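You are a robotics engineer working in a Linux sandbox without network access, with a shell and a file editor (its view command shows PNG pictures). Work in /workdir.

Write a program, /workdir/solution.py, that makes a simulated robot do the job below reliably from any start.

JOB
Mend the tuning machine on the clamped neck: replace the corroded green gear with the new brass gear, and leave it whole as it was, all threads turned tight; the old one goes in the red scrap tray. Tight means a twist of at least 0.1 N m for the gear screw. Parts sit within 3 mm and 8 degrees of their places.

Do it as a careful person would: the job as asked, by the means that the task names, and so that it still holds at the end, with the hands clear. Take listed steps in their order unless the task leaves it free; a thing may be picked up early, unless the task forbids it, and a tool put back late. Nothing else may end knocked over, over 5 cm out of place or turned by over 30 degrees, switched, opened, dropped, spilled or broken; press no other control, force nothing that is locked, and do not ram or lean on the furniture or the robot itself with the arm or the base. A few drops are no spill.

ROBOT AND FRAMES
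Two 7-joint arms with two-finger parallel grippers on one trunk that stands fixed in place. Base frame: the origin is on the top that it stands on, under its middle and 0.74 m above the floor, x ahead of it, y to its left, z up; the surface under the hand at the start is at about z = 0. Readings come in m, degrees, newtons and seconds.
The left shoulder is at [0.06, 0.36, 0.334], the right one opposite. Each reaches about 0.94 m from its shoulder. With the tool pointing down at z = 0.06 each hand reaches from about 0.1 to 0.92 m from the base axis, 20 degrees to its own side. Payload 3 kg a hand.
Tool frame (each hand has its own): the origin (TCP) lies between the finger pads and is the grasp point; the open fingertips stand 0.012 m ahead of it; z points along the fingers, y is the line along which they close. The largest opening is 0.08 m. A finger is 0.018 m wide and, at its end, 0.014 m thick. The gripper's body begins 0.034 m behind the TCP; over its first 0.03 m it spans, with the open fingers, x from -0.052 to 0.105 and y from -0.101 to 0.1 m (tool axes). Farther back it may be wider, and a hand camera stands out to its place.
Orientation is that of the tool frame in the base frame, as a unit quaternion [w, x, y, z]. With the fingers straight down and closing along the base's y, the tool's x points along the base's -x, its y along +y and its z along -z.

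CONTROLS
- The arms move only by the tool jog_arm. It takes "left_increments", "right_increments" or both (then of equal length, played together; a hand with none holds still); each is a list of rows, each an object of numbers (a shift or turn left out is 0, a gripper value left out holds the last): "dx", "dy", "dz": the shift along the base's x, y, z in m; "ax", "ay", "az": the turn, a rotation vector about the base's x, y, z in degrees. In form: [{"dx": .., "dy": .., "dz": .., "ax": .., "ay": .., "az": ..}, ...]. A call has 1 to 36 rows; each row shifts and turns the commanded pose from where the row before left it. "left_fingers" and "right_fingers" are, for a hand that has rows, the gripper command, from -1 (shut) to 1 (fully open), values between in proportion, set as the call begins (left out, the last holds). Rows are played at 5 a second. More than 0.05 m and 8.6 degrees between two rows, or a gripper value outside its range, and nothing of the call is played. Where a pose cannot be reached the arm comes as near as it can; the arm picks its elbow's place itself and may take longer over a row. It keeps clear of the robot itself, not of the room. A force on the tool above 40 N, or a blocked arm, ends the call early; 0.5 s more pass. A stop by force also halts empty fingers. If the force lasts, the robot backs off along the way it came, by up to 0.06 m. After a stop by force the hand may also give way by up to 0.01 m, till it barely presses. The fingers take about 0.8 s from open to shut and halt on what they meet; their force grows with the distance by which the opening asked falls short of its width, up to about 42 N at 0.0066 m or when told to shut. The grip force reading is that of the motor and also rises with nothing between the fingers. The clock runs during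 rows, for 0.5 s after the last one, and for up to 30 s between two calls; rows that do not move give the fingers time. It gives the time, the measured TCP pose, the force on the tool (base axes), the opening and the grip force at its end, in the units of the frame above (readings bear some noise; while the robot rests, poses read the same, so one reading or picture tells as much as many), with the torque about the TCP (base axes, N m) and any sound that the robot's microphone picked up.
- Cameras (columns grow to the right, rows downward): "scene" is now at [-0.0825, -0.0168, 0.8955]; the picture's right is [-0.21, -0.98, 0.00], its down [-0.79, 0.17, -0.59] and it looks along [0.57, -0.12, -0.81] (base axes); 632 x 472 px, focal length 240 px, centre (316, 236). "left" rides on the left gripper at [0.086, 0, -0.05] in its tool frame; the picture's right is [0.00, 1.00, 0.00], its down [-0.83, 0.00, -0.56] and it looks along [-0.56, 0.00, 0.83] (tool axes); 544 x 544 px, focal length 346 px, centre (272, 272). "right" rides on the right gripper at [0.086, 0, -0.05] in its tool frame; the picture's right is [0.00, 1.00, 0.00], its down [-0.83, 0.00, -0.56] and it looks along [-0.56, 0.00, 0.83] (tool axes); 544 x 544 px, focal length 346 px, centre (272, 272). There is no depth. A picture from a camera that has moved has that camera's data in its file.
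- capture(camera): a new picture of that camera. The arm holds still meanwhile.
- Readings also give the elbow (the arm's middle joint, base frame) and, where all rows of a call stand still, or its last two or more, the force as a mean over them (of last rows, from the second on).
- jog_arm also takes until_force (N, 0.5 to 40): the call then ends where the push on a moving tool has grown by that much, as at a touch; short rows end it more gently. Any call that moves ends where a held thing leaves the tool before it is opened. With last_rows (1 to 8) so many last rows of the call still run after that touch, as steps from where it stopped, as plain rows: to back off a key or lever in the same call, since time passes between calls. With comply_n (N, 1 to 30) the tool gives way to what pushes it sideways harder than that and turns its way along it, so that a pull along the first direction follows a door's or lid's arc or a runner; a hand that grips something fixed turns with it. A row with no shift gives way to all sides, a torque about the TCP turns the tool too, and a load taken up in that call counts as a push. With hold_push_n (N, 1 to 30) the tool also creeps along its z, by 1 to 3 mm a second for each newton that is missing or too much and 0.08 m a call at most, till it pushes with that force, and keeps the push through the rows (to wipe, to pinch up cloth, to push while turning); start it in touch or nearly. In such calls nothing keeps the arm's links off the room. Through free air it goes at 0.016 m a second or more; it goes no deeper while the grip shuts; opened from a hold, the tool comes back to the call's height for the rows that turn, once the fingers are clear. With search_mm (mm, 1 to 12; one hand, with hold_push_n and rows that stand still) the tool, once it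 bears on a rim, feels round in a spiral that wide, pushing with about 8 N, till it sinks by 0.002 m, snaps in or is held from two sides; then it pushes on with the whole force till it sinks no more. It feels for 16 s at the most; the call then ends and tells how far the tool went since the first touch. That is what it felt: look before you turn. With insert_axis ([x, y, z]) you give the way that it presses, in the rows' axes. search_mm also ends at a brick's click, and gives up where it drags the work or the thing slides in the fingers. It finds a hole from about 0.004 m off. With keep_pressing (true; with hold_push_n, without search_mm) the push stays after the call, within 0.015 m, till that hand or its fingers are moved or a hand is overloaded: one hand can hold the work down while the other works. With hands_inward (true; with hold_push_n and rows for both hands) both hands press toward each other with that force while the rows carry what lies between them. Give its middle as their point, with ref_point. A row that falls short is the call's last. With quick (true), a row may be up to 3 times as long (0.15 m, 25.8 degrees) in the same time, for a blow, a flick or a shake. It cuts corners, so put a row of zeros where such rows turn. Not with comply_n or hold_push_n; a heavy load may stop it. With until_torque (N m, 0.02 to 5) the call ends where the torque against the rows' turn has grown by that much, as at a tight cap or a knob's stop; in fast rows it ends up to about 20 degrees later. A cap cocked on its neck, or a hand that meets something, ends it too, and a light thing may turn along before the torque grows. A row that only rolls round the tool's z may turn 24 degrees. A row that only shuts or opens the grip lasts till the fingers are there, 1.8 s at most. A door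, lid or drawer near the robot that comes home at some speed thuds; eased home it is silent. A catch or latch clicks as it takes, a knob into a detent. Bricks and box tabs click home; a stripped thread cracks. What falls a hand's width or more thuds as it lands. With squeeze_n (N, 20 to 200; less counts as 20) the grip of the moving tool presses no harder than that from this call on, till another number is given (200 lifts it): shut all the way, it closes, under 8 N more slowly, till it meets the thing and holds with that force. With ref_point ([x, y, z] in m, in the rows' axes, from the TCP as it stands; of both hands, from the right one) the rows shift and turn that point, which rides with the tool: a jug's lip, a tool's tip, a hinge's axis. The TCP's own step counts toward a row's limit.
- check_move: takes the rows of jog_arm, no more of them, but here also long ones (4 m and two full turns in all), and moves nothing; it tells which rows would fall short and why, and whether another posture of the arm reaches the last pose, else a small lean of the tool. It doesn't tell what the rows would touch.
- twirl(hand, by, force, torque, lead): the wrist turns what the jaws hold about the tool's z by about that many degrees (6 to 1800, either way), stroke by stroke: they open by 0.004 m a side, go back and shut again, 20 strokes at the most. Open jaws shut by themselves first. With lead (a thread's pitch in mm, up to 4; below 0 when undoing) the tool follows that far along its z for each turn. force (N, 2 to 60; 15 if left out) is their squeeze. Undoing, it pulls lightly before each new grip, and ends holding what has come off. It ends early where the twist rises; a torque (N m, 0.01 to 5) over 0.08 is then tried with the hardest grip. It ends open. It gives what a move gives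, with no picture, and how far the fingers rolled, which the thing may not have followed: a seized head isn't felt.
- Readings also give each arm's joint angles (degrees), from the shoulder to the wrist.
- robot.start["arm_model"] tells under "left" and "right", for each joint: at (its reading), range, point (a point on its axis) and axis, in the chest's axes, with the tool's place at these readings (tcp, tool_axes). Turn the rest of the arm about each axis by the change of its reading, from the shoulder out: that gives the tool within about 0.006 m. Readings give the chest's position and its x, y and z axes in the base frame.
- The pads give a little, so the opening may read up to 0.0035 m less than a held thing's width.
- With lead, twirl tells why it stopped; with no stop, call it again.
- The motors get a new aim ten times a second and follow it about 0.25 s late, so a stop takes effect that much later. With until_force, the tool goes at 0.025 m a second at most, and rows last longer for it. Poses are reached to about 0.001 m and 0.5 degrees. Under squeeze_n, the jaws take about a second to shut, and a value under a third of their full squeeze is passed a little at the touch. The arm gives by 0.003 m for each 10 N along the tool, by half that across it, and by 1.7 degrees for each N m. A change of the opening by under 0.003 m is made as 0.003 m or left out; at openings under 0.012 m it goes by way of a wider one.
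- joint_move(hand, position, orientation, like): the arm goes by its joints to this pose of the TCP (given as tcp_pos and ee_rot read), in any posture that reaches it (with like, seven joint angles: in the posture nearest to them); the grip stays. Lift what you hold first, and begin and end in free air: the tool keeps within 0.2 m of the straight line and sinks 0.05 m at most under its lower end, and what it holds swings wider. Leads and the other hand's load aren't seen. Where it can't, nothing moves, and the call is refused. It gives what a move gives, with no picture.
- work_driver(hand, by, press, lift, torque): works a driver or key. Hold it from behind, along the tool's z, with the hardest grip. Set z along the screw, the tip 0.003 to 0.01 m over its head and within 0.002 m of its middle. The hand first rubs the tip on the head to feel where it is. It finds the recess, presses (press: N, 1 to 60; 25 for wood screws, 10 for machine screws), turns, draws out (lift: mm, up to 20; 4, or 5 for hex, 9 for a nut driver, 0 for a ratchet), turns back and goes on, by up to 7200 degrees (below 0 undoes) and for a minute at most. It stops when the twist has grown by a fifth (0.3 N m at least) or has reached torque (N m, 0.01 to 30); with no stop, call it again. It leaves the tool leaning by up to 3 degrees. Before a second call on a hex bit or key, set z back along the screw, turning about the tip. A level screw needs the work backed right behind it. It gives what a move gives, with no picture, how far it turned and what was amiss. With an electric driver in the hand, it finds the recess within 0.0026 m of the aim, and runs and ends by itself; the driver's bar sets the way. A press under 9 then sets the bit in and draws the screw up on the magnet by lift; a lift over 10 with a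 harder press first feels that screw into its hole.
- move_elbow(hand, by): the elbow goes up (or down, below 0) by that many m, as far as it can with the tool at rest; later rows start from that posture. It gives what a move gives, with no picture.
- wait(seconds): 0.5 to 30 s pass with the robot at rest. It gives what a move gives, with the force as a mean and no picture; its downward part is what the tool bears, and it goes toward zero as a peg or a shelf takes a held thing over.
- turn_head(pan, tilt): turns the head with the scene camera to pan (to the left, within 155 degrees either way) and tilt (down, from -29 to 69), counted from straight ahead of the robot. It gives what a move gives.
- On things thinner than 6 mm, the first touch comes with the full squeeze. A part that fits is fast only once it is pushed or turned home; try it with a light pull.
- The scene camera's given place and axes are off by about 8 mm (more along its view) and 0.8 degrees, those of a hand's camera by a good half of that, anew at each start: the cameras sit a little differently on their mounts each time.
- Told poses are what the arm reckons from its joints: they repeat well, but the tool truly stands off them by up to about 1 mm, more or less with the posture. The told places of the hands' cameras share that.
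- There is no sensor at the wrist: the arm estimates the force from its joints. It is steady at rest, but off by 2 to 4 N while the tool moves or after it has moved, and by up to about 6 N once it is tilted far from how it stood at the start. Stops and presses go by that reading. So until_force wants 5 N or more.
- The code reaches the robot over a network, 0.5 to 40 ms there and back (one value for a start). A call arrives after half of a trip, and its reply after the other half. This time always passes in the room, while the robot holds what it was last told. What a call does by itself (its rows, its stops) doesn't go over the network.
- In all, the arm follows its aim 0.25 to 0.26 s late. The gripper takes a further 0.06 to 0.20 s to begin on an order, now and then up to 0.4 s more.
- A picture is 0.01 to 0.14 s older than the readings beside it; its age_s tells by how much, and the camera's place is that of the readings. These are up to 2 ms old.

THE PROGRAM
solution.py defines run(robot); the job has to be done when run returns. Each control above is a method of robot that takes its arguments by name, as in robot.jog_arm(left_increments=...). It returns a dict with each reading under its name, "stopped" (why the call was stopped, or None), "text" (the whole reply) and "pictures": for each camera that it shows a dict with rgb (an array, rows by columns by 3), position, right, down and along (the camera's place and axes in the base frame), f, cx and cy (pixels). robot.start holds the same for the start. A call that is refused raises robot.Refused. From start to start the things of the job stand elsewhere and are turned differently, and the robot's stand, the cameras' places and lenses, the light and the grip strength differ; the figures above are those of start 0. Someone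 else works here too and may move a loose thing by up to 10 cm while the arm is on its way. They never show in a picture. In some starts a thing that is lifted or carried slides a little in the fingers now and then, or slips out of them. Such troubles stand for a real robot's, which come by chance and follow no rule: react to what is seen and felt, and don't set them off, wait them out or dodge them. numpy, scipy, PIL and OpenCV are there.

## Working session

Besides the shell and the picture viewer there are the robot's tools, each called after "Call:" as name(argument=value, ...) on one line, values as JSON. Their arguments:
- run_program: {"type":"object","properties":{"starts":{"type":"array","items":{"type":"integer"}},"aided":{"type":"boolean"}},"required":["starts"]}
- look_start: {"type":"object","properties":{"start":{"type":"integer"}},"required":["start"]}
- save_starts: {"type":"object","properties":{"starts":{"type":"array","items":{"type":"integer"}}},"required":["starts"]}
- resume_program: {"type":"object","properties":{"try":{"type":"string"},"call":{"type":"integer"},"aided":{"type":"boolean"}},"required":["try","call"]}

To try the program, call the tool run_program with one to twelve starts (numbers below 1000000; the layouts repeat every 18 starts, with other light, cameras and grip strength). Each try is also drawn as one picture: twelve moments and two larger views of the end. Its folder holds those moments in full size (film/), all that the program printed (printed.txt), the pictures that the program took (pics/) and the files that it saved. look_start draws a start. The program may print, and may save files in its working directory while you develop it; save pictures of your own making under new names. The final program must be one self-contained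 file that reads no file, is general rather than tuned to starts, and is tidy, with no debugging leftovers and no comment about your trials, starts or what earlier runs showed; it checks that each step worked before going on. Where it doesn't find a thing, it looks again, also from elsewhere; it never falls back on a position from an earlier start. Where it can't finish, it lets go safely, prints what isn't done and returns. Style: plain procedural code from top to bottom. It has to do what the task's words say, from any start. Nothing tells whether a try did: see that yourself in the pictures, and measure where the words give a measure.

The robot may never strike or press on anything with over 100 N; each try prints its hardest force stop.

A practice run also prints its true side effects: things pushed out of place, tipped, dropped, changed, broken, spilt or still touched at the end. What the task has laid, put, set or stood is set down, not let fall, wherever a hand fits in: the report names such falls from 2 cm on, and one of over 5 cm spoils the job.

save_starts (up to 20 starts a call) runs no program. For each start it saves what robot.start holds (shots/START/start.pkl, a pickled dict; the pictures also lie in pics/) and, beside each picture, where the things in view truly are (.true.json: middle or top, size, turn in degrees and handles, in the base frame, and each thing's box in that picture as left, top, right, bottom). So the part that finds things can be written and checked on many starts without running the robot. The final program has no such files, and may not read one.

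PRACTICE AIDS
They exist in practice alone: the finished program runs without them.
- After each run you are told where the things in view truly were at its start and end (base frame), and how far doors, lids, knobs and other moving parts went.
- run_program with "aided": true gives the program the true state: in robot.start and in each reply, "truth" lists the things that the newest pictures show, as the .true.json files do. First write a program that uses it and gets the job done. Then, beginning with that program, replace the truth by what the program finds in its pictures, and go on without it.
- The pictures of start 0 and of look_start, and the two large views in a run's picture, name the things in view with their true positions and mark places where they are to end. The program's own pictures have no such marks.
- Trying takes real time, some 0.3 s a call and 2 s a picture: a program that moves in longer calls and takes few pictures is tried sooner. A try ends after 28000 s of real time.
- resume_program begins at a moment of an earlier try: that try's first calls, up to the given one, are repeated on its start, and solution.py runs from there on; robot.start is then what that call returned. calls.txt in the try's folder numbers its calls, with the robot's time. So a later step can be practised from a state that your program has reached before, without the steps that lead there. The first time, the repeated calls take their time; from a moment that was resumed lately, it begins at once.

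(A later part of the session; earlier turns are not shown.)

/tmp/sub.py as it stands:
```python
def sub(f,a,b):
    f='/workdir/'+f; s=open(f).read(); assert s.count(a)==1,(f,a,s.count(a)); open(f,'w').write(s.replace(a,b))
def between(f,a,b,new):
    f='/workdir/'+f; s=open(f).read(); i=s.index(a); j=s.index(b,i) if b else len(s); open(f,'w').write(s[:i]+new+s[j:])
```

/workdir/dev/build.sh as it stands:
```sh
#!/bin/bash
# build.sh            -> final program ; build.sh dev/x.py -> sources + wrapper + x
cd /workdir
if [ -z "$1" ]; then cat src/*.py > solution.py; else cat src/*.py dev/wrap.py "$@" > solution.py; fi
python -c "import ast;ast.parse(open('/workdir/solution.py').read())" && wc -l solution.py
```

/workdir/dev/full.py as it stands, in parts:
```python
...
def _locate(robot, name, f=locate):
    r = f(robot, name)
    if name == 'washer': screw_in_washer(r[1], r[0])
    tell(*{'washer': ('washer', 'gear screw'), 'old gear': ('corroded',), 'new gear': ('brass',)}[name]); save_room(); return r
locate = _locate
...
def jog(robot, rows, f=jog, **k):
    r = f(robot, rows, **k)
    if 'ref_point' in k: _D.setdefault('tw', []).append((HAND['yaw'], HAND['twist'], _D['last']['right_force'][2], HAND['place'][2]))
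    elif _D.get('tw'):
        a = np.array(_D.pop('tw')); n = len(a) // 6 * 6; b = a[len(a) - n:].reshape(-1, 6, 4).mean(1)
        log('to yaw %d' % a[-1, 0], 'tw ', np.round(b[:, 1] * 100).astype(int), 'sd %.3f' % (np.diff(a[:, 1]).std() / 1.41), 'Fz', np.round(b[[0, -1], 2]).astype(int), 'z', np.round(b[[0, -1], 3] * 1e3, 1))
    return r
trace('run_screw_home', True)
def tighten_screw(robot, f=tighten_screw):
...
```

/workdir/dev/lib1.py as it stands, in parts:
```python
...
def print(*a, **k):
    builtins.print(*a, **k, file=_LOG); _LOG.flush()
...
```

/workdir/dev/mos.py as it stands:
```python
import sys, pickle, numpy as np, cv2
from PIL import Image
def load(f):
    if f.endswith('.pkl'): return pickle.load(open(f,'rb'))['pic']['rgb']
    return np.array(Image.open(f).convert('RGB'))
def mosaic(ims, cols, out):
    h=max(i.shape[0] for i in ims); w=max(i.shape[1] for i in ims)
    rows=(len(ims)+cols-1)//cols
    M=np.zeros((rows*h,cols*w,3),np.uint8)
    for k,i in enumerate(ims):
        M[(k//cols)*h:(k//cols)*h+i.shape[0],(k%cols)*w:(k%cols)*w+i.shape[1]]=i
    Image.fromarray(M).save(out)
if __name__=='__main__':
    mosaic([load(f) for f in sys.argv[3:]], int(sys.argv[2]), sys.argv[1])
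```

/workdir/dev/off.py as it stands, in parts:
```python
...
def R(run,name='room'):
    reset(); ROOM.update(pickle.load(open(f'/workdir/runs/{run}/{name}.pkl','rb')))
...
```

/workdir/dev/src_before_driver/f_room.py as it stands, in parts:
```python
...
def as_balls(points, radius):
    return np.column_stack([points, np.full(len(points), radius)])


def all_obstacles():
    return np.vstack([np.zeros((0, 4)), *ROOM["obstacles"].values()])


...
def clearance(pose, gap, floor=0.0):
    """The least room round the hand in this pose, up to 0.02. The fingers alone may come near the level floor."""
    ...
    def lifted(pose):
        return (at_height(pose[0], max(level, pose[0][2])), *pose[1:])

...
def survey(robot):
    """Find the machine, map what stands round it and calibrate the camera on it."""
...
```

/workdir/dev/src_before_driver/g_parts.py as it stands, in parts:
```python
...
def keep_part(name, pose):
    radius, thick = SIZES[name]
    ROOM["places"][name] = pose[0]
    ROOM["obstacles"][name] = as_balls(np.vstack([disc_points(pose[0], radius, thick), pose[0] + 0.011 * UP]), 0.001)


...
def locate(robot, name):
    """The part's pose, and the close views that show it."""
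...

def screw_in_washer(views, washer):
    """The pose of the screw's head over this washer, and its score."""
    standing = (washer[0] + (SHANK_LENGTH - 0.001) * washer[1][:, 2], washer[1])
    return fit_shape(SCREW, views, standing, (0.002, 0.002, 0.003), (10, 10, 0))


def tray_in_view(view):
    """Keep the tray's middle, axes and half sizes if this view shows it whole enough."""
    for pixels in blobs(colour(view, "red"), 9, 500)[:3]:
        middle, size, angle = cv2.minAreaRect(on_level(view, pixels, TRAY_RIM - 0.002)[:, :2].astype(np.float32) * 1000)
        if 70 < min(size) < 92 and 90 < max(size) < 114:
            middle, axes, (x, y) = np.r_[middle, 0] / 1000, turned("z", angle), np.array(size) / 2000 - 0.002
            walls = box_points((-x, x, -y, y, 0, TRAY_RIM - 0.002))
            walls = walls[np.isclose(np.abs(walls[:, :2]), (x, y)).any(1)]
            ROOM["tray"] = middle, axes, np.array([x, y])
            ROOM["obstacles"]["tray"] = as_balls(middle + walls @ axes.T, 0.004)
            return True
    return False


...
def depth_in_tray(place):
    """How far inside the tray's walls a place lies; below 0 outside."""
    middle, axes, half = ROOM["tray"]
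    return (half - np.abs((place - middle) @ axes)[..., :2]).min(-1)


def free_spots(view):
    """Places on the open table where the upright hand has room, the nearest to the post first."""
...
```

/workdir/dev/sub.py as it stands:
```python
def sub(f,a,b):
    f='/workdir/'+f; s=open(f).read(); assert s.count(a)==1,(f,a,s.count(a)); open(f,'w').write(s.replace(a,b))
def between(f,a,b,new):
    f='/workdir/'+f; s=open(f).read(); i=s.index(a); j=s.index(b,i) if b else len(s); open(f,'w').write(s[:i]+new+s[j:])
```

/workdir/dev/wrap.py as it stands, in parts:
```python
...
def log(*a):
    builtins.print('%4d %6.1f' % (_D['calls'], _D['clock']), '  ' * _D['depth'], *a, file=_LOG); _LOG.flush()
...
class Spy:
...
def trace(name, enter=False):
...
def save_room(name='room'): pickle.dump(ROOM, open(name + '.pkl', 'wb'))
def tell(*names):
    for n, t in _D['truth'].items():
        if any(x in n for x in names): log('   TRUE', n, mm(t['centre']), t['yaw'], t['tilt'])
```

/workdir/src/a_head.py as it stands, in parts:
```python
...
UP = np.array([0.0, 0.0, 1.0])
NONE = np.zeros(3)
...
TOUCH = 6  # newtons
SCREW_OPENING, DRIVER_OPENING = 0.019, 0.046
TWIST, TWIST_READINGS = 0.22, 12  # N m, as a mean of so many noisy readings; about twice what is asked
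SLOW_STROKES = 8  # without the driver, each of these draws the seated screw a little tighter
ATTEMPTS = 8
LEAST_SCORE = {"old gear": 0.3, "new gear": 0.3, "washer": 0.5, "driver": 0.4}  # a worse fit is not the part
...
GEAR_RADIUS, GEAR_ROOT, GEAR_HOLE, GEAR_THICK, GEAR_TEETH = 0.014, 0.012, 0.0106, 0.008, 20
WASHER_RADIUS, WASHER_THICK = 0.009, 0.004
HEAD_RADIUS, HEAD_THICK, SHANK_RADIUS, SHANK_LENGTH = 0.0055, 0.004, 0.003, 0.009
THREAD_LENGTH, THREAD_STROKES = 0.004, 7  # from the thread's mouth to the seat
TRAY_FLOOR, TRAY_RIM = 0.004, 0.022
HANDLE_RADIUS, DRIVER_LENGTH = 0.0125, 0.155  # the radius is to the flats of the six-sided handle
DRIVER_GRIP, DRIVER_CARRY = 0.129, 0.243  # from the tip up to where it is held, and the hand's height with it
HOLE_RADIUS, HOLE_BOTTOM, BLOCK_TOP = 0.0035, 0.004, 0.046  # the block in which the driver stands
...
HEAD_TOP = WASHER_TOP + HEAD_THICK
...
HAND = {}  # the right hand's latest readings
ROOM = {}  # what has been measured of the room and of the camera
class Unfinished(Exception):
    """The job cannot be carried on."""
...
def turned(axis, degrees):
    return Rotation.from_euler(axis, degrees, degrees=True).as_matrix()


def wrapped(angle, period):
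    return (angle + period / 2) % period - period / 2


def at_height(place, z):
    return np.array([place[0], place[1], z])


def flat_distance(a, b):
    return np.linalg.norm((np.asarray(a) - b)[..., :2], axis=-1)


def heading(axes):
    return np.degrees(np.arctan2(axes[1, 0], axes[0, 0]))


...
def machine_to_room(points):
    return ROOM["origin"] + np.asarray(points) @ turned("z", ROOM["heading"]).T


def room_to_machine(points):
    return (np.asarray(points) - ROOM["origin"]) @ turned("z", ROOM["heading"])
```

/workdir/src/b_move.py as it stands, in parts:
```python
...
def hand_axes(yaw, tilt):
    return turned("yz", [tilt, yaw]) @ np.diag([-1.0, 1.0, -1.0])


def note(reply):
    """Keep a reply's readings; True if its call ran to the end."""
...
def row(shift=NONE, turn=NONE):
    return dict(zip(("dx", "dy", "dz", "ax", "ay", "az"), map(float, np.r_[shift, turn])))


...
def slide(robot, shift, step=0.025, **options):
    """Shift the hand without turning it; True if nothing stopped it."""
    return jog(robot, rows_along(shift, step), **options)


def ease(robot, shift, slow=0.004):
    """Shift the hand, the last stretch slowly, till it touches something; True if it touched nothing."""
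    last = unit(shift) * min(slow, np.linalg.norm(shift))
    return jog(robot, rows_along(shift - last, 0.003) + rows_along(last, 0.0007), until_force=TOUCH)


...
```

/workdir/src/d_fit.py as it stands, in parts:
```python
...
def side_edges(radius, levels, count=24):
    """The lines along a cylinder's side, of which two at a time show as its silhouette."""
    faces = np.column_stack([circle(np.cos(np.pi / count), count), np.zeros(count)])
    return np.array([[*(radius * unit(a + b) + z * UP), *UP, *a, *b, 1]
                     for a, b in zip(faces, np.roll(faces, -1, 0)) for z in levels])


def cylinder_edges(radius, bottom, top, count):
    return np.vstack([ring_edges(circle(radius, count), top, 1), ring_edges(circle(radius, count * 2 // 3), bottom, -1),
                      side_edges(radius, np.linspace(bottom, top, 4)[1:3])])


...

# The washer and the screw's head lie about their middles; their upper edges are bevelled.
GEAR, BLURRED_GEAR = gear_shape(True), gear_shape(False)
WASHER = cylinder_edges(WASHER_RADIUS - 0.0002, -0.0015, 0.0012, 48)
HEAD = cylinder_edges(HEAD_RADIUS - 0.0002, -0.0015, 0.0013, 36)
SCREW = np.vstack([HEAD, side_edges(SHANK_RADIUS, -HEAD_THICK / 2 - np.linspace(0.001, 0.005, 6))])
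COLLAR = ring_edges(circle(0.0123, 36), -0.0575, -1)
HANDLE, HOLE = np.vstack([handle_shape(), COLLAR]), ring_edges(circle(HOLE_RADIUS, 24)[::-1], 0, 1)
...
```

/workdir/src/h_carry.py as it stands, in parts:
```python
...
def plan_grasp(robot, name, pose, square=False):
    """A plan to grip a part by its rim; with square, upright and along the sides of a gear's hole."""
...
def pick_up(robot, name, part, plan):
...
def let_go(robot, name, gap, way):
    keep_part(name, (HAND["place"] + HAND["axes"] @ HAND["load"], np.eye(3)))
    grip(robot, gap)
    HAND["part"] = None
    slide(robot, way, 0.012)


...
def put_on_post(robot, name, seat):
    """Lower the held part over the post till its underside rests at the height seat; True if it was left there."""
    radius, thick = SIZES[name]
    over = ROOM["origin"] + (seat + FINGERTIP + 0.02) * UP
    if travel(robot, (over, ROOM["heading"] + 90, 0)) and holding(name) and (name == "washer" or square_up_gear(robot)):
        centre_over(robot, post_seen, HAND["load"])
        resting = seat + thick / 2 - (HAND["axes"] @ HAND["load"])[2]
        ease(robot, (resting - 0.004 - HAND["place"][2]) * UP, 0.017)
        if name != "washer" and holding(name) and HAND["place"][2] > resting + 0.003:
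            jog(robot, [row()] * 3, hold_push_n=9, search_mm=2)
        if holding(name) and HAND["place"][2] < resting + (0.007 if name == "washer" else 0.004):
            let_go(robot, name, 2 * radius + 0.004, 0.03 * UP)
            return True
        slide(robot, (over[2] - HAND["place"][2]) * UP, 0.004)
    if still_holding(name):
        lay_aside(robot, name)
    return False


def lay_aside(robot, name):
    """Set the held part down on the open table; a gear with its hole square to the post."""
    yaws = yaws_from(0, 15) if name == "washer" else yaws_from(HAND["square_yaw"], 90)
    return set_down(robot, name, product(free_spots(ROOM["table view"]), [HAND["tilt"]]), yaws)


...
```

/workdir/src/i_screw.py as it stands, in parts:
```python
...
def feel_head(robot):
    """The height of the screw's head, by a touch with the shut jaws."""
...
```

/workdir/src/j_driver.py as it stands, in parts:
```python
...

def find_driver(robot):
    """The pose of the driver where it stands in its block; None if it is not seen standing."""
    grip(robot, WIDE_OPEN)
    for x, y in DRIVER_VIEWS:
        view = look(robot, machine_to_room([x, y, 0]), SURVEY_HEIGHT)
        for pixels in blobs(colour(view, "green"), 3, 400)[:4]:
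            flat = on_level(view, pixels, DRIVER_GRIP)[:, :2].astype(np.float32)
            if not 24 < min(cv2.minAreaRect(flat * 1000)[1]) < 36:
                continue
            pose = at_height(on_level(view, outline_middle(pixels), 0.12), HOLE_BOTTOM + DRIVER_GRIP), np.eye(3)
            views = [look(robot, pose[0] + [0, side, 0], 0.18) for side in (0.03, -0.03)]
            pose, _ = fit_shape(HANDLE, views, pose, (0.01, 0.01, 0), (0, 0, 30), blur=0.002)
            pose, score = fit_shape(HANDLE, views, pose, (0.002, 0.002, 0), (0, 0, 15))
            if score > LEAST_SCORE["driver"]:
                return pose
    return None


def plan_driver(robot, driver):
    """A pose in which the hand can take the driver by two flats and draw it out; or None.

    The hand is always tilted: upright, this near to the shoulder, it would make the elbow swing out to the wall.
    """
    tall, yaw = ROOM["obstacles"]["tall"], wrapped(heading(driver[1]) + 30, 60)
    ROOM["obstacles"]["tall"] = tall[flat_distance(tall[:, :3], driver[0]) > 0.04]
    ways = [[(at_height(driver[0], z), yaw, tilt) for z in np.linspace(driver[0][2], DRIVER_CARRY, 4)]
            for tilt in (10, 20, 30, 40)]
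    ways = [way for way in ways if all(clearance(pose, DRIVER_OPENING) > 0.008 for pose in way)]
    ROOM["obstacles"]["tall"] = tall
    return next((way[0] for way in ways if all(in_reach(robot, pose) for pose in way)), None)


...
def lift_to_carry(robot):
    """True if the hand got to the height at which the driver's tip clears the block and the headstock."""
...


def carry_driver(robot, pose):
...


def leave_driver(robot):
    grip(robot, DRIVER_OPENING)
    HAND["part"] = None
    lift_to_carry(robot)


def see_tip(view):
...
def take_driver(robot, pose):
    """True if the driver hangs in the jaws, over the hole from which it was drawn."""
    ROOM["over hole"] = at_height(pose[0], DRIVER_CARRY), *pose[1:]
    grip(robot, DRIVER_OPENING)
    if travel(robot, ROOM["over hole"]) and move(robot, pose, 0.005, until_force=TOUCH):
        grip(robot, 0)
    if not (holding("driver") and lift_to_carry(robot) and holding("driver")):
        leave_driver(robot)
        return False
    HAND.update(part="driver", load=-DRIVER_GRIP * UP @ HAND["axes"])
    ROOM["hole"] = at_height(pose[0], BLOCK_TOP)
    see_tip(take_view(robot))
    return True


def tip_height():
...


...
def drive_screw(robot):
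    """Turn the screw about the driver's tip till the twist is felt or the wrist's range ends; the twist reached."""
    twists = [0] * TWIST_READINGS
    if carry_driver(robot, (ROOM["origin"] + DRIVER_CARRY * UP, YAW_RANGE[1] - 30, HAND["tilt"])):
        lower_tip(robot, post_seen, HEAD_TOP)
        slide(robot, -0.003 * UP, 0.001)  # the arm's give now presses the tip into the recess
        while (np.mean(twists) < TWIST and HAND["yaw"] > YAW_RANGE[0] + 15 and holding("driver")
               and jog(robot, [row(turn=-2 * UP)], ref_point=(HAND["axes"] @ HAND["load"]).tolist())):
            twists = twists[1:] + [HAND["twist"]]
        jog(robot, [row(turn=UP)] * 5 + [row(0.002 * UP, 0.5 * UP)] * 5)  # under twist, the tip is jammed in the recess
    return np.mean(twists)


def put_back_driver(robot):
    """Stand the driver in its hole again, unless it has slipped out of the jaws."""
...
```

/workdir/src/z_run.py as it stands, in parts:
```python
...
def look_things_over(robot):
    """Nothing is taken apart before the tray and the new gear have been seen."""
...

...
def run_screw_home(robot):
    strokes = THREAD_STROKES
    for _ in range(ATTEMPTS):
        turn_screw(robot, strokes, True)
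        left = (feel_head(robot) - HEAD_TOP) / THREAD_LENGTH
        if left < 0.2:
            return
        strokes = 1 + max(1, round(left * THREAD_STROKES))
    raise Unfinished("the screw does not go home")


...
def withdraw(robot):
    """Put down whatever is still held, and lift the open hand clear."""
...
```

```bash
cd /workdir && export OMP_NUM_THREADS=1 OPENBLAS_NUM_THREADS=1 && cat > dev/mc.py <<'E'
import sys,re; sys.path.insert(0,'/workdir/dev')
exec(open('/workdir/dev/off.py').read())
in_reach=lambda robot,pose: True
runs=['038_start%d'%k for k in range(43,55)]+['021_start1','022_start20','020_start3','020_start4','020_start5','022_start6']
rng=np.random.default_rng(int(sys.argv[1])); out=[]
for run in runs[int(sys.argv[1])::2]:
    R(run)
    for k in list(ROOM['obstacles']):
        if k not in ('machine','tall','tray'): del ROOM['obstacles'][k]
    L=open('/workdir/runs/%s/log.txt'%run).read()
    g=np.array(list(map(float,re.findall(r'TRUE new brass gear \(([^)]*)\)',L)[0].split())))/1e3
    bad=[];n=0
    for a in np.arange(0,360,15):
      for d in (0.04,0.06,0.09):
        p=g+d*np.array([np.cos(np.radians(a)),np.sin(np.radians(a)),0]); P=ROOM['origin']+p
        if depth_in_tray(P)>-0.018 or (p[0]>-0.034 and -0.158<p[1]<-0.082): continue
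        n+=1
        plan=plan_grasp(None,'new gear',(P,np.eye(3)))
        out.append((run,p,d,plan is not None))
        if plan is None: bad.append('(%d,%d)'%(p[0]*1e3,p[1]*1e3))
    print(run,np.round(g[:2]*1e3),'%d/%d'%(len(bad),n),' '.join(bad),flush=True)
pickle.dump(out,open('/tmp/mc%s.pkl'%sys.argv[1],'wb'))
E
(python dev/mc.py 0 > /tmp/a.txt &  python dev/mc.py 1 > /tmp/b.txt; wait); cat /tmp/a.txt /tmp/b.txt | cut -c1-400
```

```text
038_start43 [-201.   67.] 0/68 
038_start45 [-92.  66.] 23/56 (-52,65) (-32,65) (-2,65) (-53,76) (-34,81) (-5,89) (-40,95) (-130,76) (-132,65) (-137,-12) (-76,7) (-72,31) (-62,13) (-47,-12) (-63,37) (-49,23) (-28,2) (-57,45) (-40,35) (-14,20) (-53,55) (-34,50) (-5,42)
038_start47 [-118.  -59.] 12/70 (-27,-59) (-31,-35) (-40,-14) (-54,4) (-118,-119) (-102,-116) (-94,-145) (-88,-110) (-72,-136) (-75,-101) (-54,-122) (-40,-104)
038_start49 [-104.   44.] 23/64 (-63,43) (-43,43) (-13,43) (-45,59) (-16,67) (-25,88) (-146,1) (-123,9) (-114,5) (-103,3) (-93,5) (-80,-43) (-73,-8) (-58,-34) (-75,15) (-61,1) (-40,-19) (-69,23) (-51,13) (-25,-1) (-65,33) (-45,28) (-16,20)
038_start51 [-121.   75.] 4/69 (-30,74) (-56,11) (-42,29) (-33,51)
038_start53 [-208.  -25.] 2/69 (-285,-70) (-271,-89)
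021_start1 [-258.   53.] 2/71 (-235,-33) (-213,-24)
020_start3 [-102.  -91.] 21/69 (-41,-91) (-43,-75) (-14,-67) (-49,-61) (-23,-46) (-37,-27) (-56,-13) (-101,-131) (-101,-181) (-91,-129) (-85,-149) (-78,-178) (-81,-125) (-71,-143) (-56,-169) (-73,-119) (-59,-133) (-37,-154) (-66,-111) (-49,-121) (-43,-106)
020_start5 [-168.  -24.] 8/60 (-77,-24) (-109,-8) (-80,-1) (-115,5) (-139,3) (-147,10) (-157,14) (-167,15)
038_start44 [-90. -83.] 33/66 (-50,-83) (-51,-72) (-32,-67) (-3,-59) (-55,-63) (-38,-53) (-12,-38) (-47,-40) (-26,-19) (-70,-48) (-60,-31) (-45,-5) (-74,-25) (-66,3) (-118,-111) (-110,-117) (-100,-121) (-105,-141) (-113,-170) (-90,-123) (-90,-143) (-90,-173) (-79,-121) (-74,-141) (-66,-170) (-70,-117) (-60,-135) (-45,-161) (-61,-111) (-47,-125) (-55,-103) (-38,-113) (-51,-93)
038_start46 [-178.   -6.] 1/60 (-99,-50)
038_start48 [-126.   66.] 4/69 (-36,65) (-62,1) (-48,20) (-39,42)
038_start50 [-156.   73.] 0/63 
038_start52 [-142.   74.] 2/66 (-64,29) (-55,50)
038_start54 [-78.  13.] 27/69 (-38,12) (-18,12) (11,12) (-39,23) (-20,28) (8,36) (-43,32) (-26,42) (0,57) (-50,41) (-35,55) (-14,76) (-58,47) (-48,64) (-33,90) (-58,-21) (-48,-39) (-33,-65) (-50,-15) (-35,-29) (-14,-50) (-43,-7) (-26,-17) (0,-32) (-39,2) (-20,-2) (8,-10)
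022_start20 [-217.  -14.] 4/69 (-295,-59) (-281,-77) (-262,-92) (-240,-101)
020_start4 [-225.  -62.] 13/70 (-285,-62) (-315,-62) (-264,-72) (-283,-77) (-312,-85) (-260,-82) (-277,-92) (-303,-107) (-267,-104) (-289,-126) (-255,-114) (-270,-140) (-248,-149)
022_start6 [-73. -95.] 22/60 (-34,-84) (-15,-79) (13,-71) (-38,-74) (-21,-64) (4,-49) (-45,-66) (-30,-52) (-9,-31) (-53,-60) (-43,-42) (-28,-16) (-62,-56) (-57,-36) (-73,-54) (-73,-34) (-73,-184) (-50,-181) (-28,-172) (-9,-158) (-38,-114) (-34,-105)
```

```bash
cd /workdir && cp -r src dev/src_038 && python - <<'E'
import sys; sys.path.insert(0,'dev')
from sub import *
# unused screw fit
between('src/g_parts.py','def screw_in_washer','def tray_in_view','')
sub('src/d_fit.py',"# The washer and the screw's head lie about their middles; their upper edges are bevelled.\n","")
sub('src/d_fit.py',"""WASHER = cylinder_edges(WASHER_RADIUS - 0.0002, -0.0015, 0.0012, 48)
HEAD = cylinder_edges(HEAD_RADIUS - 0.0002, -0.0015, 0.0013, 36)
SCREW = np.vstack([HEAD, side_edges(SHANK_RADIUS, -HEAD_THICK / 2 - np.linspace(0.001, 0.005, 6))])
""","""WASHER = cylinder_edges(WASHER_RADIUS - 0.0002, -0.0015, 0.0012, 48)  # about its middle; its edges are bevelled
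""")
sub('src/a_head.py',"HEAD_RADIUS, HEAD_THICK, SHANK_RADIUS, SHANK_LENGTH = 0.0055, 0.004, 0.003, 0.009","HEAD_RADIUS, HEAD_THICK = 0.0055, 0.004")
sub('src/a_head.py',"TWIST, TWIST_READINGS = 0.22, 12","TWIST, TWIST_READINGS = 0.2, 12")
sub('src/a_head.py',"SLOW_STROKES = 8 ","GEAR_LEAD = 3  # the gear is left turned this far against the way in which the screw will drag it\nSLOW_STROKES = 8 ")
sub('src/h_carry.py',"""            let_go(robot, name, 2 * radius + 0.004, 0.03 * UP)
            return True
""","""            if name != "washer":
                jog(robot, [row(turn=GEAR_LEAD * UP)])
            let_go(robot, name, 2 * radius + 0.004, 0.03 * UP)
            return True
""")
sub('src/h_carry.py',"""    if plan is None:
        raise Unfinished(f"the hand cannot get at the {name}")
    if not take_hold""","""    \"\"\"True if the part is lifted. Without a plan it is only brought within the hand's reach.\"\"\"
    if plan is None:
        rake_out(robot, name, part[0])
        return False
    if not take_hold""")
sub('src/j_driver.py',"""        slide(robot, -0.003 * UP, 0.001)  # the arm's give now presses the tip into the recess
""","""        slide(robot, -0.003 * UP, 0.001)  # the arm's give now presses the tip into the recess
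        note(robot.wait(seconds=1))
        idle = max(HAND["twist"], 0)  # what the arm reads in this posture with no twist at all
""")
sub('src/j_driver.py','twists = twists[1:] + [HAND["twist"]]','twists = twists[1:] + [HAND["twist"] - idle]')
sub('src/j_driver.py','''    """A pose in which the hand can take the driver by two flats and draw it out; or None.''','''    """A pose in which the hand can take the driver by two flats and draw it out; or None.''')
open('src/j_driver.py','a').write('''

def driver_clears(tip, axis):
    """Whether the driver, with a gear round its tip, is clear of all obstacles."""
    balls = all_obstacles()
    along = (balls[:, :3] - tip) @ axis
    room = np.linalg.norm(np.cross(balls[:, :3] - tip, axis), axis=1) - balls[:, 3]
    needed = np.select([balls[:, 2] < GEAR_THICK, along < SHAFT_LENGTH], [0.01, 0.005], 0.016)
    return (room > needed)[(along > -0.01) & (along < DRIVER_LENGTH)].all()


def plan_rake(robot, gear):
    """The hand's pose from which the driver goes lengthwise into a gear's hole, its axis and the pull; or None."""
    for slant, yaw, spot in product((0, -15, -30), (0, -30, 30, 60), free_spots(ROOM["table view"])[:40]):
        axis, tilt, pull = turned("yz", [slant, yaw])[:, 2], HAND["tilt"] + slant, at_height(spot - gear, 0)
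        turns = gear + np.array([RAKE_RUN * axis, NONE, pull, pull + RAKE_RUN * axis])
        tips = np.vstack([np.linspace(a, b, 40) for a, b in zip(turns, turns[1:])])
        poses = [(tip - hand_axes(yaw, tilt) @ HAND["load"], yaw, tilt) for tip in tips[::5]]
        if (all(driver_clears(tip, axis) for tip in tips) and all(clearance(pose, HAND["gap"]) > 0.008 for pose in poses)
                and all(in_reach(robot, pose) for pose in poses[::8])):
            return poses[0], axis, pull
    return None


def rake_out(robot, name, place):
    """Draw a gear out of a cramped place on the table, with the driver's tip in its hole."""
    driver = name != "washer" and place[2] < GEAR_THICK and find_driver(robot)
    pose = driver and plan_driver(robot, driver)
    if pose and not take_driver(robot, pose):
        return
    plan = pose and plan_rake(robot, place + GEAR_THICK / 4 * UP)
    if not plan:
        raise Unfinished(f"the hand cannot get at the {name}")
    start, axis, pull = plan
    if carry_driver(robot, start):
        ease(robot, -(RAKE_RUN + 0.012) * axis, 0.016)
        slide(robot, 0.002 * axis)
        if tip_height() < GEAR_THICK - 0.002 and slide(robot, pull, 0.004, until_force=TOUCH):
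            ROOM["places"][name] = place + pull
        slide(robot, RAKE_RUN * axis, 0.006)
    put_back_driver(robot)
''')
sub('src/a_head.py',"HANDLE_RADIUS, DRIVER_LENGTH = 0.0125, 0.155  # the radius is to the flats of the six-sided handle","HANDLE_RADIUS, DRIVER_LENGTH, SHAFT_LENGTH = 0.0125, 0.155, 0.068  # the radius is to the flats of the six-sided handle")
sub('src/a_head.py',"SLOW_STROKES = 8 ","RAKE_RUN = 0.115  # the driver comes from this far back when it has to fish for a gear\nSLOW_STROKES = 8 ")
sub('src/z_run.py',"""        if left < 0.2:
            return
""","""        if left < -0.5:
            raise Unfinished("the screw has fallen out of its washer")
        if left < 0.2:
            return
""")
sub('dev/full.py',"    if name == 'washer': screw_in_washer(r[1], r[0])\n","")
sub('dev/full.py',"trace('run_screw_home', True)","trace('run_screw_home', True); trace('rake_out', True); trace('plan_rake')\ndef note(reply, f=note):\n    _D['static'] = reply['right_wrist_torque'][2] if not _D.get('tw') else _D.get('static'); return f(reply)")
sub('dev/full.py',"    r = f(robot, rows, **k)\n    if 'ref_point' in k:","    if 'ref_point' in k and not _D.get('tw'): log('idle', HAND['twist'])\n    r = f(robot, rows, **k)\n    if 'ref_point' in k:")
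E
export OMP_NUM_THREADS=1 OPENBLAS_NUM_THREADS=1; cat > dev/mc2.py <<'E'
import sys,re; sys.path.insert(0,'/workdir/dev')
exec(open('/workdir/dev/off.py').read())
in_reach=lambda robot,pose: True
out=pickle.load(open('/tmp/mc%s.pkl'%sys.argv[1],'rb')); last=None; tot=0; fail=0
for run,p,d,ok in out:
    if ok: continue
    if run!=last:
        R(run); last=run; print('\n'+run,end=' ')
        for k in list(ROOM['obstacles']):
            if k not in ('machine','tall','tray'): del ROOM['obstacles'][k]
        HAND.update(tilt=10,gap=0.025,load=-DRIVER_GRIP*UP@hand_axes(0,10))
        spots=free_spots(ROOM['table view']) if run==run else None
        _fs=spots
    f=free_spots; free_spots=lambda v:_fs
    t=time.time(); plan=plan_rake(None,at_height(ROOM['origin']+p,0.006)); free_spots=f
    tot+=1; fail+=plan is None
    print('(%d,%d)'%(p[0]*1e3,p[1]*1e3)+('X' if plan is None else '%d/%d'%(plan[0][1],plan[0][2]-10)),end=' ',flush=True)
print('\n',fail,tot,len(out))
E
(python dev/mc2.py 0 > /tmp/a.txt &  python dev/mc2.py 1 > /tmp/b.txt; wait); cat /tmp/a.txt /tmp/b.txt | cut -c1-600
```

```text
038_start45 (-52,65)-30/-15 (-32,65)0/0 (-2,65)X (-53,76)0/0 (-34,81)0/0 (-5,89)X (-40,95)0/0 (-130,76)0/0 (-132,65)0/0 (-137,-12)0/0 (-76,7)0/0 (-72,31)0/0 (-62,13)0/0 (-47,-12)0/-30 (-63,37)0/-15 (-49,23)0/0 (-28,2)X (-57,45)60/-15 (-40,35)0/0 (-14,20)X (-53,55)0/-30 (-34,50)X (-5,42)X 
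038_start47 (-27,-59)0/0 (-31,-35)0/0 (-40,-14)X (-54,4)0/0 (-118,-119)0/0 (-102,-116)0/0 (-94,-145)0/0 (-88,-110)0/0 (-72,-136)0/0 (-75,-101)0/0 (-54,-122)0/0 (-40,-104)0/0 
038_start49 (-63,43)0/-15 (-43,43)60/-15 (-13,43)X (-45,59)0/-30 (-16,67)-30/-30 (-25,88)0/-15 (-146,1)0/0 (-123,9)0/0 (-114,5)0/0 (-103,3)0/0 (-93,5)0/0 (-80,-43)X (-73,-8)0/-15 (-58,-34)0/-15 (-75,15)0/0 (-61,1)0/-15 (-40,-19)60/-30 (-69,23)0/0 (-51,13)0/0 (-25,-1)-30/-30 (-65,33)0/0 (-45,28)0/0 (-16,20)X 
038_start51 (-30,74)0/0 (-56,11)0/0 (-42,29)0/0 (-33,51)60/-30 
038_start53 (-285,-70)X (-271,-89)X 
021_start1 (-235,-33)0/0 (-213,-24)0/0 
020_start3 (-41,-91)0/0 (-43,-75)0/0 (-14,-67)0/0 (-49,-61)0/0 (-23,-46)30/-15 (-37,-27)60/-15 (-56,-13)0/-30 (-101,-131)0/0 (-101,-181)60/0 (-91,-129)0/0 (-85,-149)0/0 (-78,-178)60/0 (-81,-125)0/0 (-71,-143)0/0 (-56,-169)30/0 (-73,-119)0/0 (-59,-133)0/0 (-37,-154)0/0 (-66,-111)0/0 (-49,-121)0/0 (-43,-106)0/0 
020_start5 (-77,-24)0/0 (-109,-8)0/0 (-80,-1)0/0 (-115,5)0/0 (-139,3)0/0 (-147,10)0/0 (-157,14)0/0 (-167,15)0/0 
 12 95 596

038_start44 (-50,-83)0/0 (-51,-72)0/0 (-32,-67)0/0 (-3,-59)0/-15 (-55,-63)0/0 (-38,-53)0/0 (-12,-38)30/-30 (-47,-40)0/0 (-26,-19)60/-15 (-70,-48)0/0 (-60,-31)0/-15 (-45,-5)-30/-30 (-74,-25)0/-15 (-66,3)0/0 (-118,-111)0/0 (-110,-117)0/0 (-100,-121)0/0 (-105,-141)60/0 (-113,-170)-30/-30 (-90,-123)0/0 (-90,-143)60/0 (-90,-173)-30/-30 (-79,-121)0/0 (-74,-141)60/0 (-66,-170)-30/-30 (-70,-117)0/0 (-60,-135)60/0 (-45,-161)-30/-30 (-61,-111)0/0 (-47,-125)30/0 (-55,-103)0/0 (-38,-113)0/0 (-51,-93)0/0 
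038_start46 (-99,-50)0/0 
038_start48 (-36,65)0/0 (-62,1)0/-15 (-48,20)0/0 (-39,42)60/-15 
038_start52 (-64,29)0/0 (-55,50)0/-30 
038_start54 (-38,12)0/0 (-18,12)X (11,12)X (-39,23)0/0 (-20,28)30/-15 (8,36)X (-43,32)0/0 (-26,42)60/-15 (0,57)X (-50,41)60/-15 (-35,55)X (-14,76)-30/-30 (-58,47)30/-15 (-48,64)0/-30 (-33,90)0/0 (-58,-21)0/-30 (-48,-39)0/0 (-33,-65)0/0 (-50,-15)0/-30 (-35,-29)60/-15 (-14,-50)60/-15 (-43,-7)-30/-30 (-26,-17)X (0,-32)X (-39,2)0/0 (-20,-2)-30/-15 (8,-10)X 
022_start20 (-295,-59)-30/-30 (-281,-77)X (-262,-92)X (-240,-101)0/0 
020_start4 (-285,-62)X (-315,-62)X (-264,-72)X (-283,-77)X (-312,-85)X (-260,-82)X (-277,-92)X (-303,-107)X (-267,-104)X (-289,-126)X (-255,-114)X (-270,-140)0/0 (-248,-149)0/0 
022_start6 (-34,-84)0/0 (-15,-79)0/0 (13,-71)X (-38,-74)0/0 (-21,-64)0/0 (4,-49)X (-45,-66)0/0 (-30,-52)0/0 (-9,-31)X (-53,-60)0/0 (-43,-42)0/0 (-28,-16)X (-62,-56)0/0 (-57,-36)0/-15 (-73,-54)0/0 (-73,-34)0/0 (-73,-184)0/0 (-50,-181)0/0 (-28,-172)0/-15 (-9,-158)0/-30 (-38,-114)0/0 (-34,-105)0/-15 
 25 106 592
```

```bash
cd /workdir && python - <<'E'
import sys; sys.path.insert(0,'dev')
from sub import *
sub('src/j_driver.py','''def find_driver(robot):''','''def keep_driver(place):
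    """The standing driver is an obstacle of its own, in place of what the pictures gave of it."""
    tall = ROOM["obstacles"]["tall"]
    ROOM["obstacles"].update(tall=tall[(flat_distance(tall[:, :3], place) > 0.04) | (tall[:, 2] < BLOCK_TOP + 0.01)],
                             driver=as_balls(at_height(place, 0) + np.arange(0.07, 0.155, 0.01)[:, None] * UP, 0.018))


def find_driver(robot):''')
sub('src/j_driver.py','''            if score > LEAST_SCORE["driver"]:
                return pose
    return None
''','''            if score > LEAST_SCORE["driver"]:
                keep_driver(pose[0])
                return pose
    return None
''')
sub('src/j_driver.py','''    tall, yaw = ROOM["obstacles"]["tall"], wrapped(heading(driver[1]) + 30, 60)
    ROOM["obstacles"]["tall"] = tall[flat_distance(tall[:, :3], driver[0]) > 0.04]
''','''    ROOM["obstacles"].pop("driver")
    yaw = wrapped(heading(driver[1]) + 30, 60)
''')
sub('src/j_driver.py','''    ROOM["obstacles"]["tall"] = tall
''','''    keep_driver(driver[0])
''')
sub('src/j_driver.py','''    HAND["part"] = None
    lift_to_carry(robot)
''','''    HAND["part"] = None
    lift_to_carry(robot)
    keep_driver(ROOM["over hole"][0])
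''')
sub('src/j_driver.py','''    ROOM["hole"] = at_height(pose[0], BLOCK_TOP)
''','''    ROOM["hole"] = at_height(pose[0], BLOCK_TOP)
    ROOM["obstacles"].pop("driver")
''')
E
cat > dev/rake.py <<'E'
for _n in 'locate pick_up rake_out set_down'.split(): trace(_n, True)
for _n in 'plan_rake plan_grasp take_hold part_in_views'.split(): trace(_n)
def shove(robot, target):
    pose, _ = locate(robot, 'new gear'); ROOM['obstacles'].pop('new gear'); g = pose[0] + 0.002 * UP; old = pose[0]
    take_driver(robot, plan_driver(robot, find_driver(robot)))
    T = machine_to_room(np.r_[target, 0] / 1000)
    global free_spots
    f = free_spots; free_spots = lambda v: np.array([T])
    plan = plan_rake(robot, g); free_spots = f
    if plan:
        start, axis, pull = plan
        carry_driver(robot, start); ease(robot, -(RAKE_RUN + 0.012) * axis, 0.016); slide(robot, 0.002 * axis)
        slide(robot, pull, 0.004, until_force=TOUCH); slide(robot, RAKE_RUN * axis, 0.006)
    put_back_driver(robot); keep_part('new gear', pose)
    return plan
TARGETS = {(-90, -83): [(-60, -31), (-100, -121), (-45, -5)], (-78, 13): [(-43, 32), (-58, -21), (-35, -29)], (-92, 66): [(-52, 65), (-47, -12), (-34, 81)], (-102, -91): [(-56, -13), (-85, -149), (-23, -46)]}
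def run(robot):
    robot = Spy(robot)
    ROOM.update(mount=np.zeros(7), white=np.ones(3), offset=NONE, droop=0.0, obstacles={}, places={}); HAND['part'] = None
    note(robot.start); survey(robot); look_things_over(robot)
    ROOM["droop"] = np.clip(feel_head(robot) - HEAD_TOP, -0.003, 0.003); ROOM["offset"] = ROOM["offset"] - ROOM["droop"] * UP
    g = room_to_machine(ROOM['places']['new gear'])[:2] * 1e3; save_room()
    for target in TARGETS[min(TARGETS, key=lambda k: np.linalg.norm(g - k))]:
        log('=== TARGET', target)
        try:
            if not shove(robot, target): log('no shove'); continue
            log('=== RECOVER')
            for _ in range(4):
                pose, views = locate(robot, 'new gear'); tell('brass')
                if pick_up(robot, 'new gear', pose, plan_grasp(robot, 'new gear', pose)): lay_aside(robot, 'new gear'); log('=== OK'); break
        except Unfinished as e:
            log('=== UNFINISHED', e); tell('brass'); break
    withdraw(robot)
E
dev/build.sh dev/rake.py
```

```text
1532 solution.py
```

Call:
run_program(starts=[44,54,45,3], aided=true)

```text
start 44: the program ran to its end; ended at 280 s after 219 calls; force stops 0; side effects: none; picture: runs/040_start44/film.png
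truly, at the start (base frame, m): new brass gear middle [0.54, -0.189, 0.004], turned -133.0 degrees; thick gear washer middle [0.629, -0.105, 0.072], turned 180.0 degrees; gear screw middle [0.629, -0.105, 0.071], turned 180.0 degrees; corroded green gear middle [0.629, -0.105, 0.066], turned 180.0 degrees; tray top [0.501, 0.005, 0.004], turned 54.0 degrees; leaflet middle [0.411, -0.388, 0.133], turned -171.0 degrees; red scrap tray middle [0.501, 0.005, 0.011], turned 54.0 degrees; green cross screwdriver middle [0.294, -0.196, 0.082], turned 180.0 degrees
truly, at the end (base frame, m): new brass gear middle [0.568, -0.139, 0.004], turned -136.0 degrees; thick gear washer middle [0.629, -0.105, 0.072], turned 180.0 degrees; gear screw middle [0.629, -0.105, 0.071], turned 180.0 degrees; corroded green gear middle [0.629, -0.105, 0.066], turned 180.0 degrees; tray top [0.501, 0.005, 0.004], turned 54.0 degrees; red scrap tray middle [0.501, 0.005, 0.011], turned 54.0 degrees; green cross screwdriver middle [0.41, -0.129, 0.013], turned -106.0 degrees

start 54: the program ran to its end; ended at 755 s after 532 calls; force stops 0; side effects: pressed on wallx+ with the arm or base; picture: runs/040_start54/film.png
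truly, at the start (base frame, m): new brass gear middle [0.551, -0.192, 0.004], turned -3.0 degrees; thick gear washer middle [0.629, -0.205, 0.072], turned 180.0 degrees; gear screw middle [0.629, -0.205, 0.071], turned 180.0 degrees; corroded green gear middle [0.629, -0.205, 0.066], turned 180.0 degrees; tray top [0.401, -0.208, 0.004], turned -172.0 degrees; leaflet middle [0.408, -0.5, 0.133], turned -173.0 degrees; green cross screwdriver middle [0.294, -0.296, 0.082], turned 180.0 degrees; red scrap tray middle [0.401, -0.208, 0.011], turned -172.0 degrees
truly, at the end (base frame, m): new brass gear middle [0.503, -0.28, 0.004], turned -90.0 degrees; thick gear washer middle [0.629, -0.205, 0.072], turned 180.0 degrees; gear screw middle [0.629, -0.205, 0.071], turned 180.0 degrees; corroded green gear middle [0.629, -0.205, 0.066], turned 180.0 degrees; tray top [0.401, -0.208, 0.004], turned -172.0 degrees; green cross screwdriver middle [0.215, -0.233, 0.012], turned 25.0 degrees; red scrap tray middle [0.401, -0.208, 0.011], turned -172.0 degrees; leaflet middle [0.408, -0.5, 0.133], turned -173.0 degrees

start 45: the program ran to its end; ended at 842 s after 577 calls; force stops 0; side effects: none; picture: runs/040_start45/film.png
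truly, at the start (base frame, m): new brass gear middle [0.538, 0.01, 0.004], turned 160.0 degrees; thick gear washer middle [0.629, -0.055, 0.072], turned 180.0 degrees; gear screw middle [0.629, -0.055, 0.071], turned -180.0 degrees; corroded green gear middle [0.629, -0.055, 0.066], turned 180.0 degrees; tray top [0.442, -0.009, 0.004], turned -57.0 degrees; leaflet middle [0.389, -0.344, 0.133], turned -178.0 degrees; green cross screwdriver middle [0.294, -0.146, 0.082], turned -180.0 degrees; red scrap tray middle [0.442, -0.009, 0.011], turned -57.0 degrees
truly, at the end (base frame, m): new brass gear middle [0.499, -0.116, 0.004], turned 90.0 degrees; thick gear washer middle [0.629, -0.055, 0.072], turned -180.0 degrees; gear screw middle [0.629, -0.055, 0.071], turned -180.0 degrees; corroded green gear middle [0.629, -0.055, 0.066], turned 180.0 degrees; tray top [0.442, -0.009, 0.004], turned -57.0 degrees; green cross screwdriver middle [0.296, -0.145, 0.082], turned 179.0 degrees; leaflet middle [0.389, -0.344, 0.133], turned -178.0 degrees; red scrap tray middle [0.442, -0.009, 0.011], turned -57.0 degrees

start 3: the program crashed; ended at 218 s after 182 calls; force stops 0; side effects: none; picture: runs/040_start3/film.png
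truly, at the start (base frame, m): new brass gear middle [0.527, -0.196, 0.004], turned 164.0 degrees; thick gear washer middle [0.629, -0.105, 0.072], turned 180.0 degrees; corroded green gear middle [0.629, -0.105, 0.066], turned 180.0 degrees; tray top [0.396, -0.074, 0.004], turned 155.0 degrees; leaflet middle [0.416, -0.4, 0.133], turned 179.0 degrees; green cross screwdriver middle [0.294, -0.196, 0.082], turned -180.0 degrees; red scrap tray middle [0.396, -0.074, 0.011], turned 155.0 degrees
truly, at the end (base frame, m): new brass gear middle [0.498, -0.166, 0.004], turned -180.0 degrees; thick gear washer middle [0.629, -0.105, 0.072], turned -180.0 degrees; gear screw middle [0.629, -0.105, 0.071], turned -180.0 degrees; corroded green gear middle [0.629, -0.105, 0.066], turned 180.0 degrees; tray top [0.396, -0.074, 0.004], turned 155.0 degrees; red scrap tray middle [0.396, -0.074, 0.011], turned 155.0 degrees
Traceback (most recent call last):
  File "solution.py", line 1525, in run
    if not shove(robot, target): log('no shove'); continue
           ~~~~~^^^^^^^^^^^^^^^
  File "solution.py", line 1504, in shove
    take_driver(robot, plan_driver(robot, find_driver(robot)))
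                       ~~~~~~~~~~~^^^^^^^^^^^^^^^^^^^^^^^^^^^
  File "solution.py", line 1156, in plan_driver
    yaw = wrapped(heading(driver[1]) + 30, 60)
                          ~~~~~~^^^
TypeError: 'NoneType' object is not subscriptable
```

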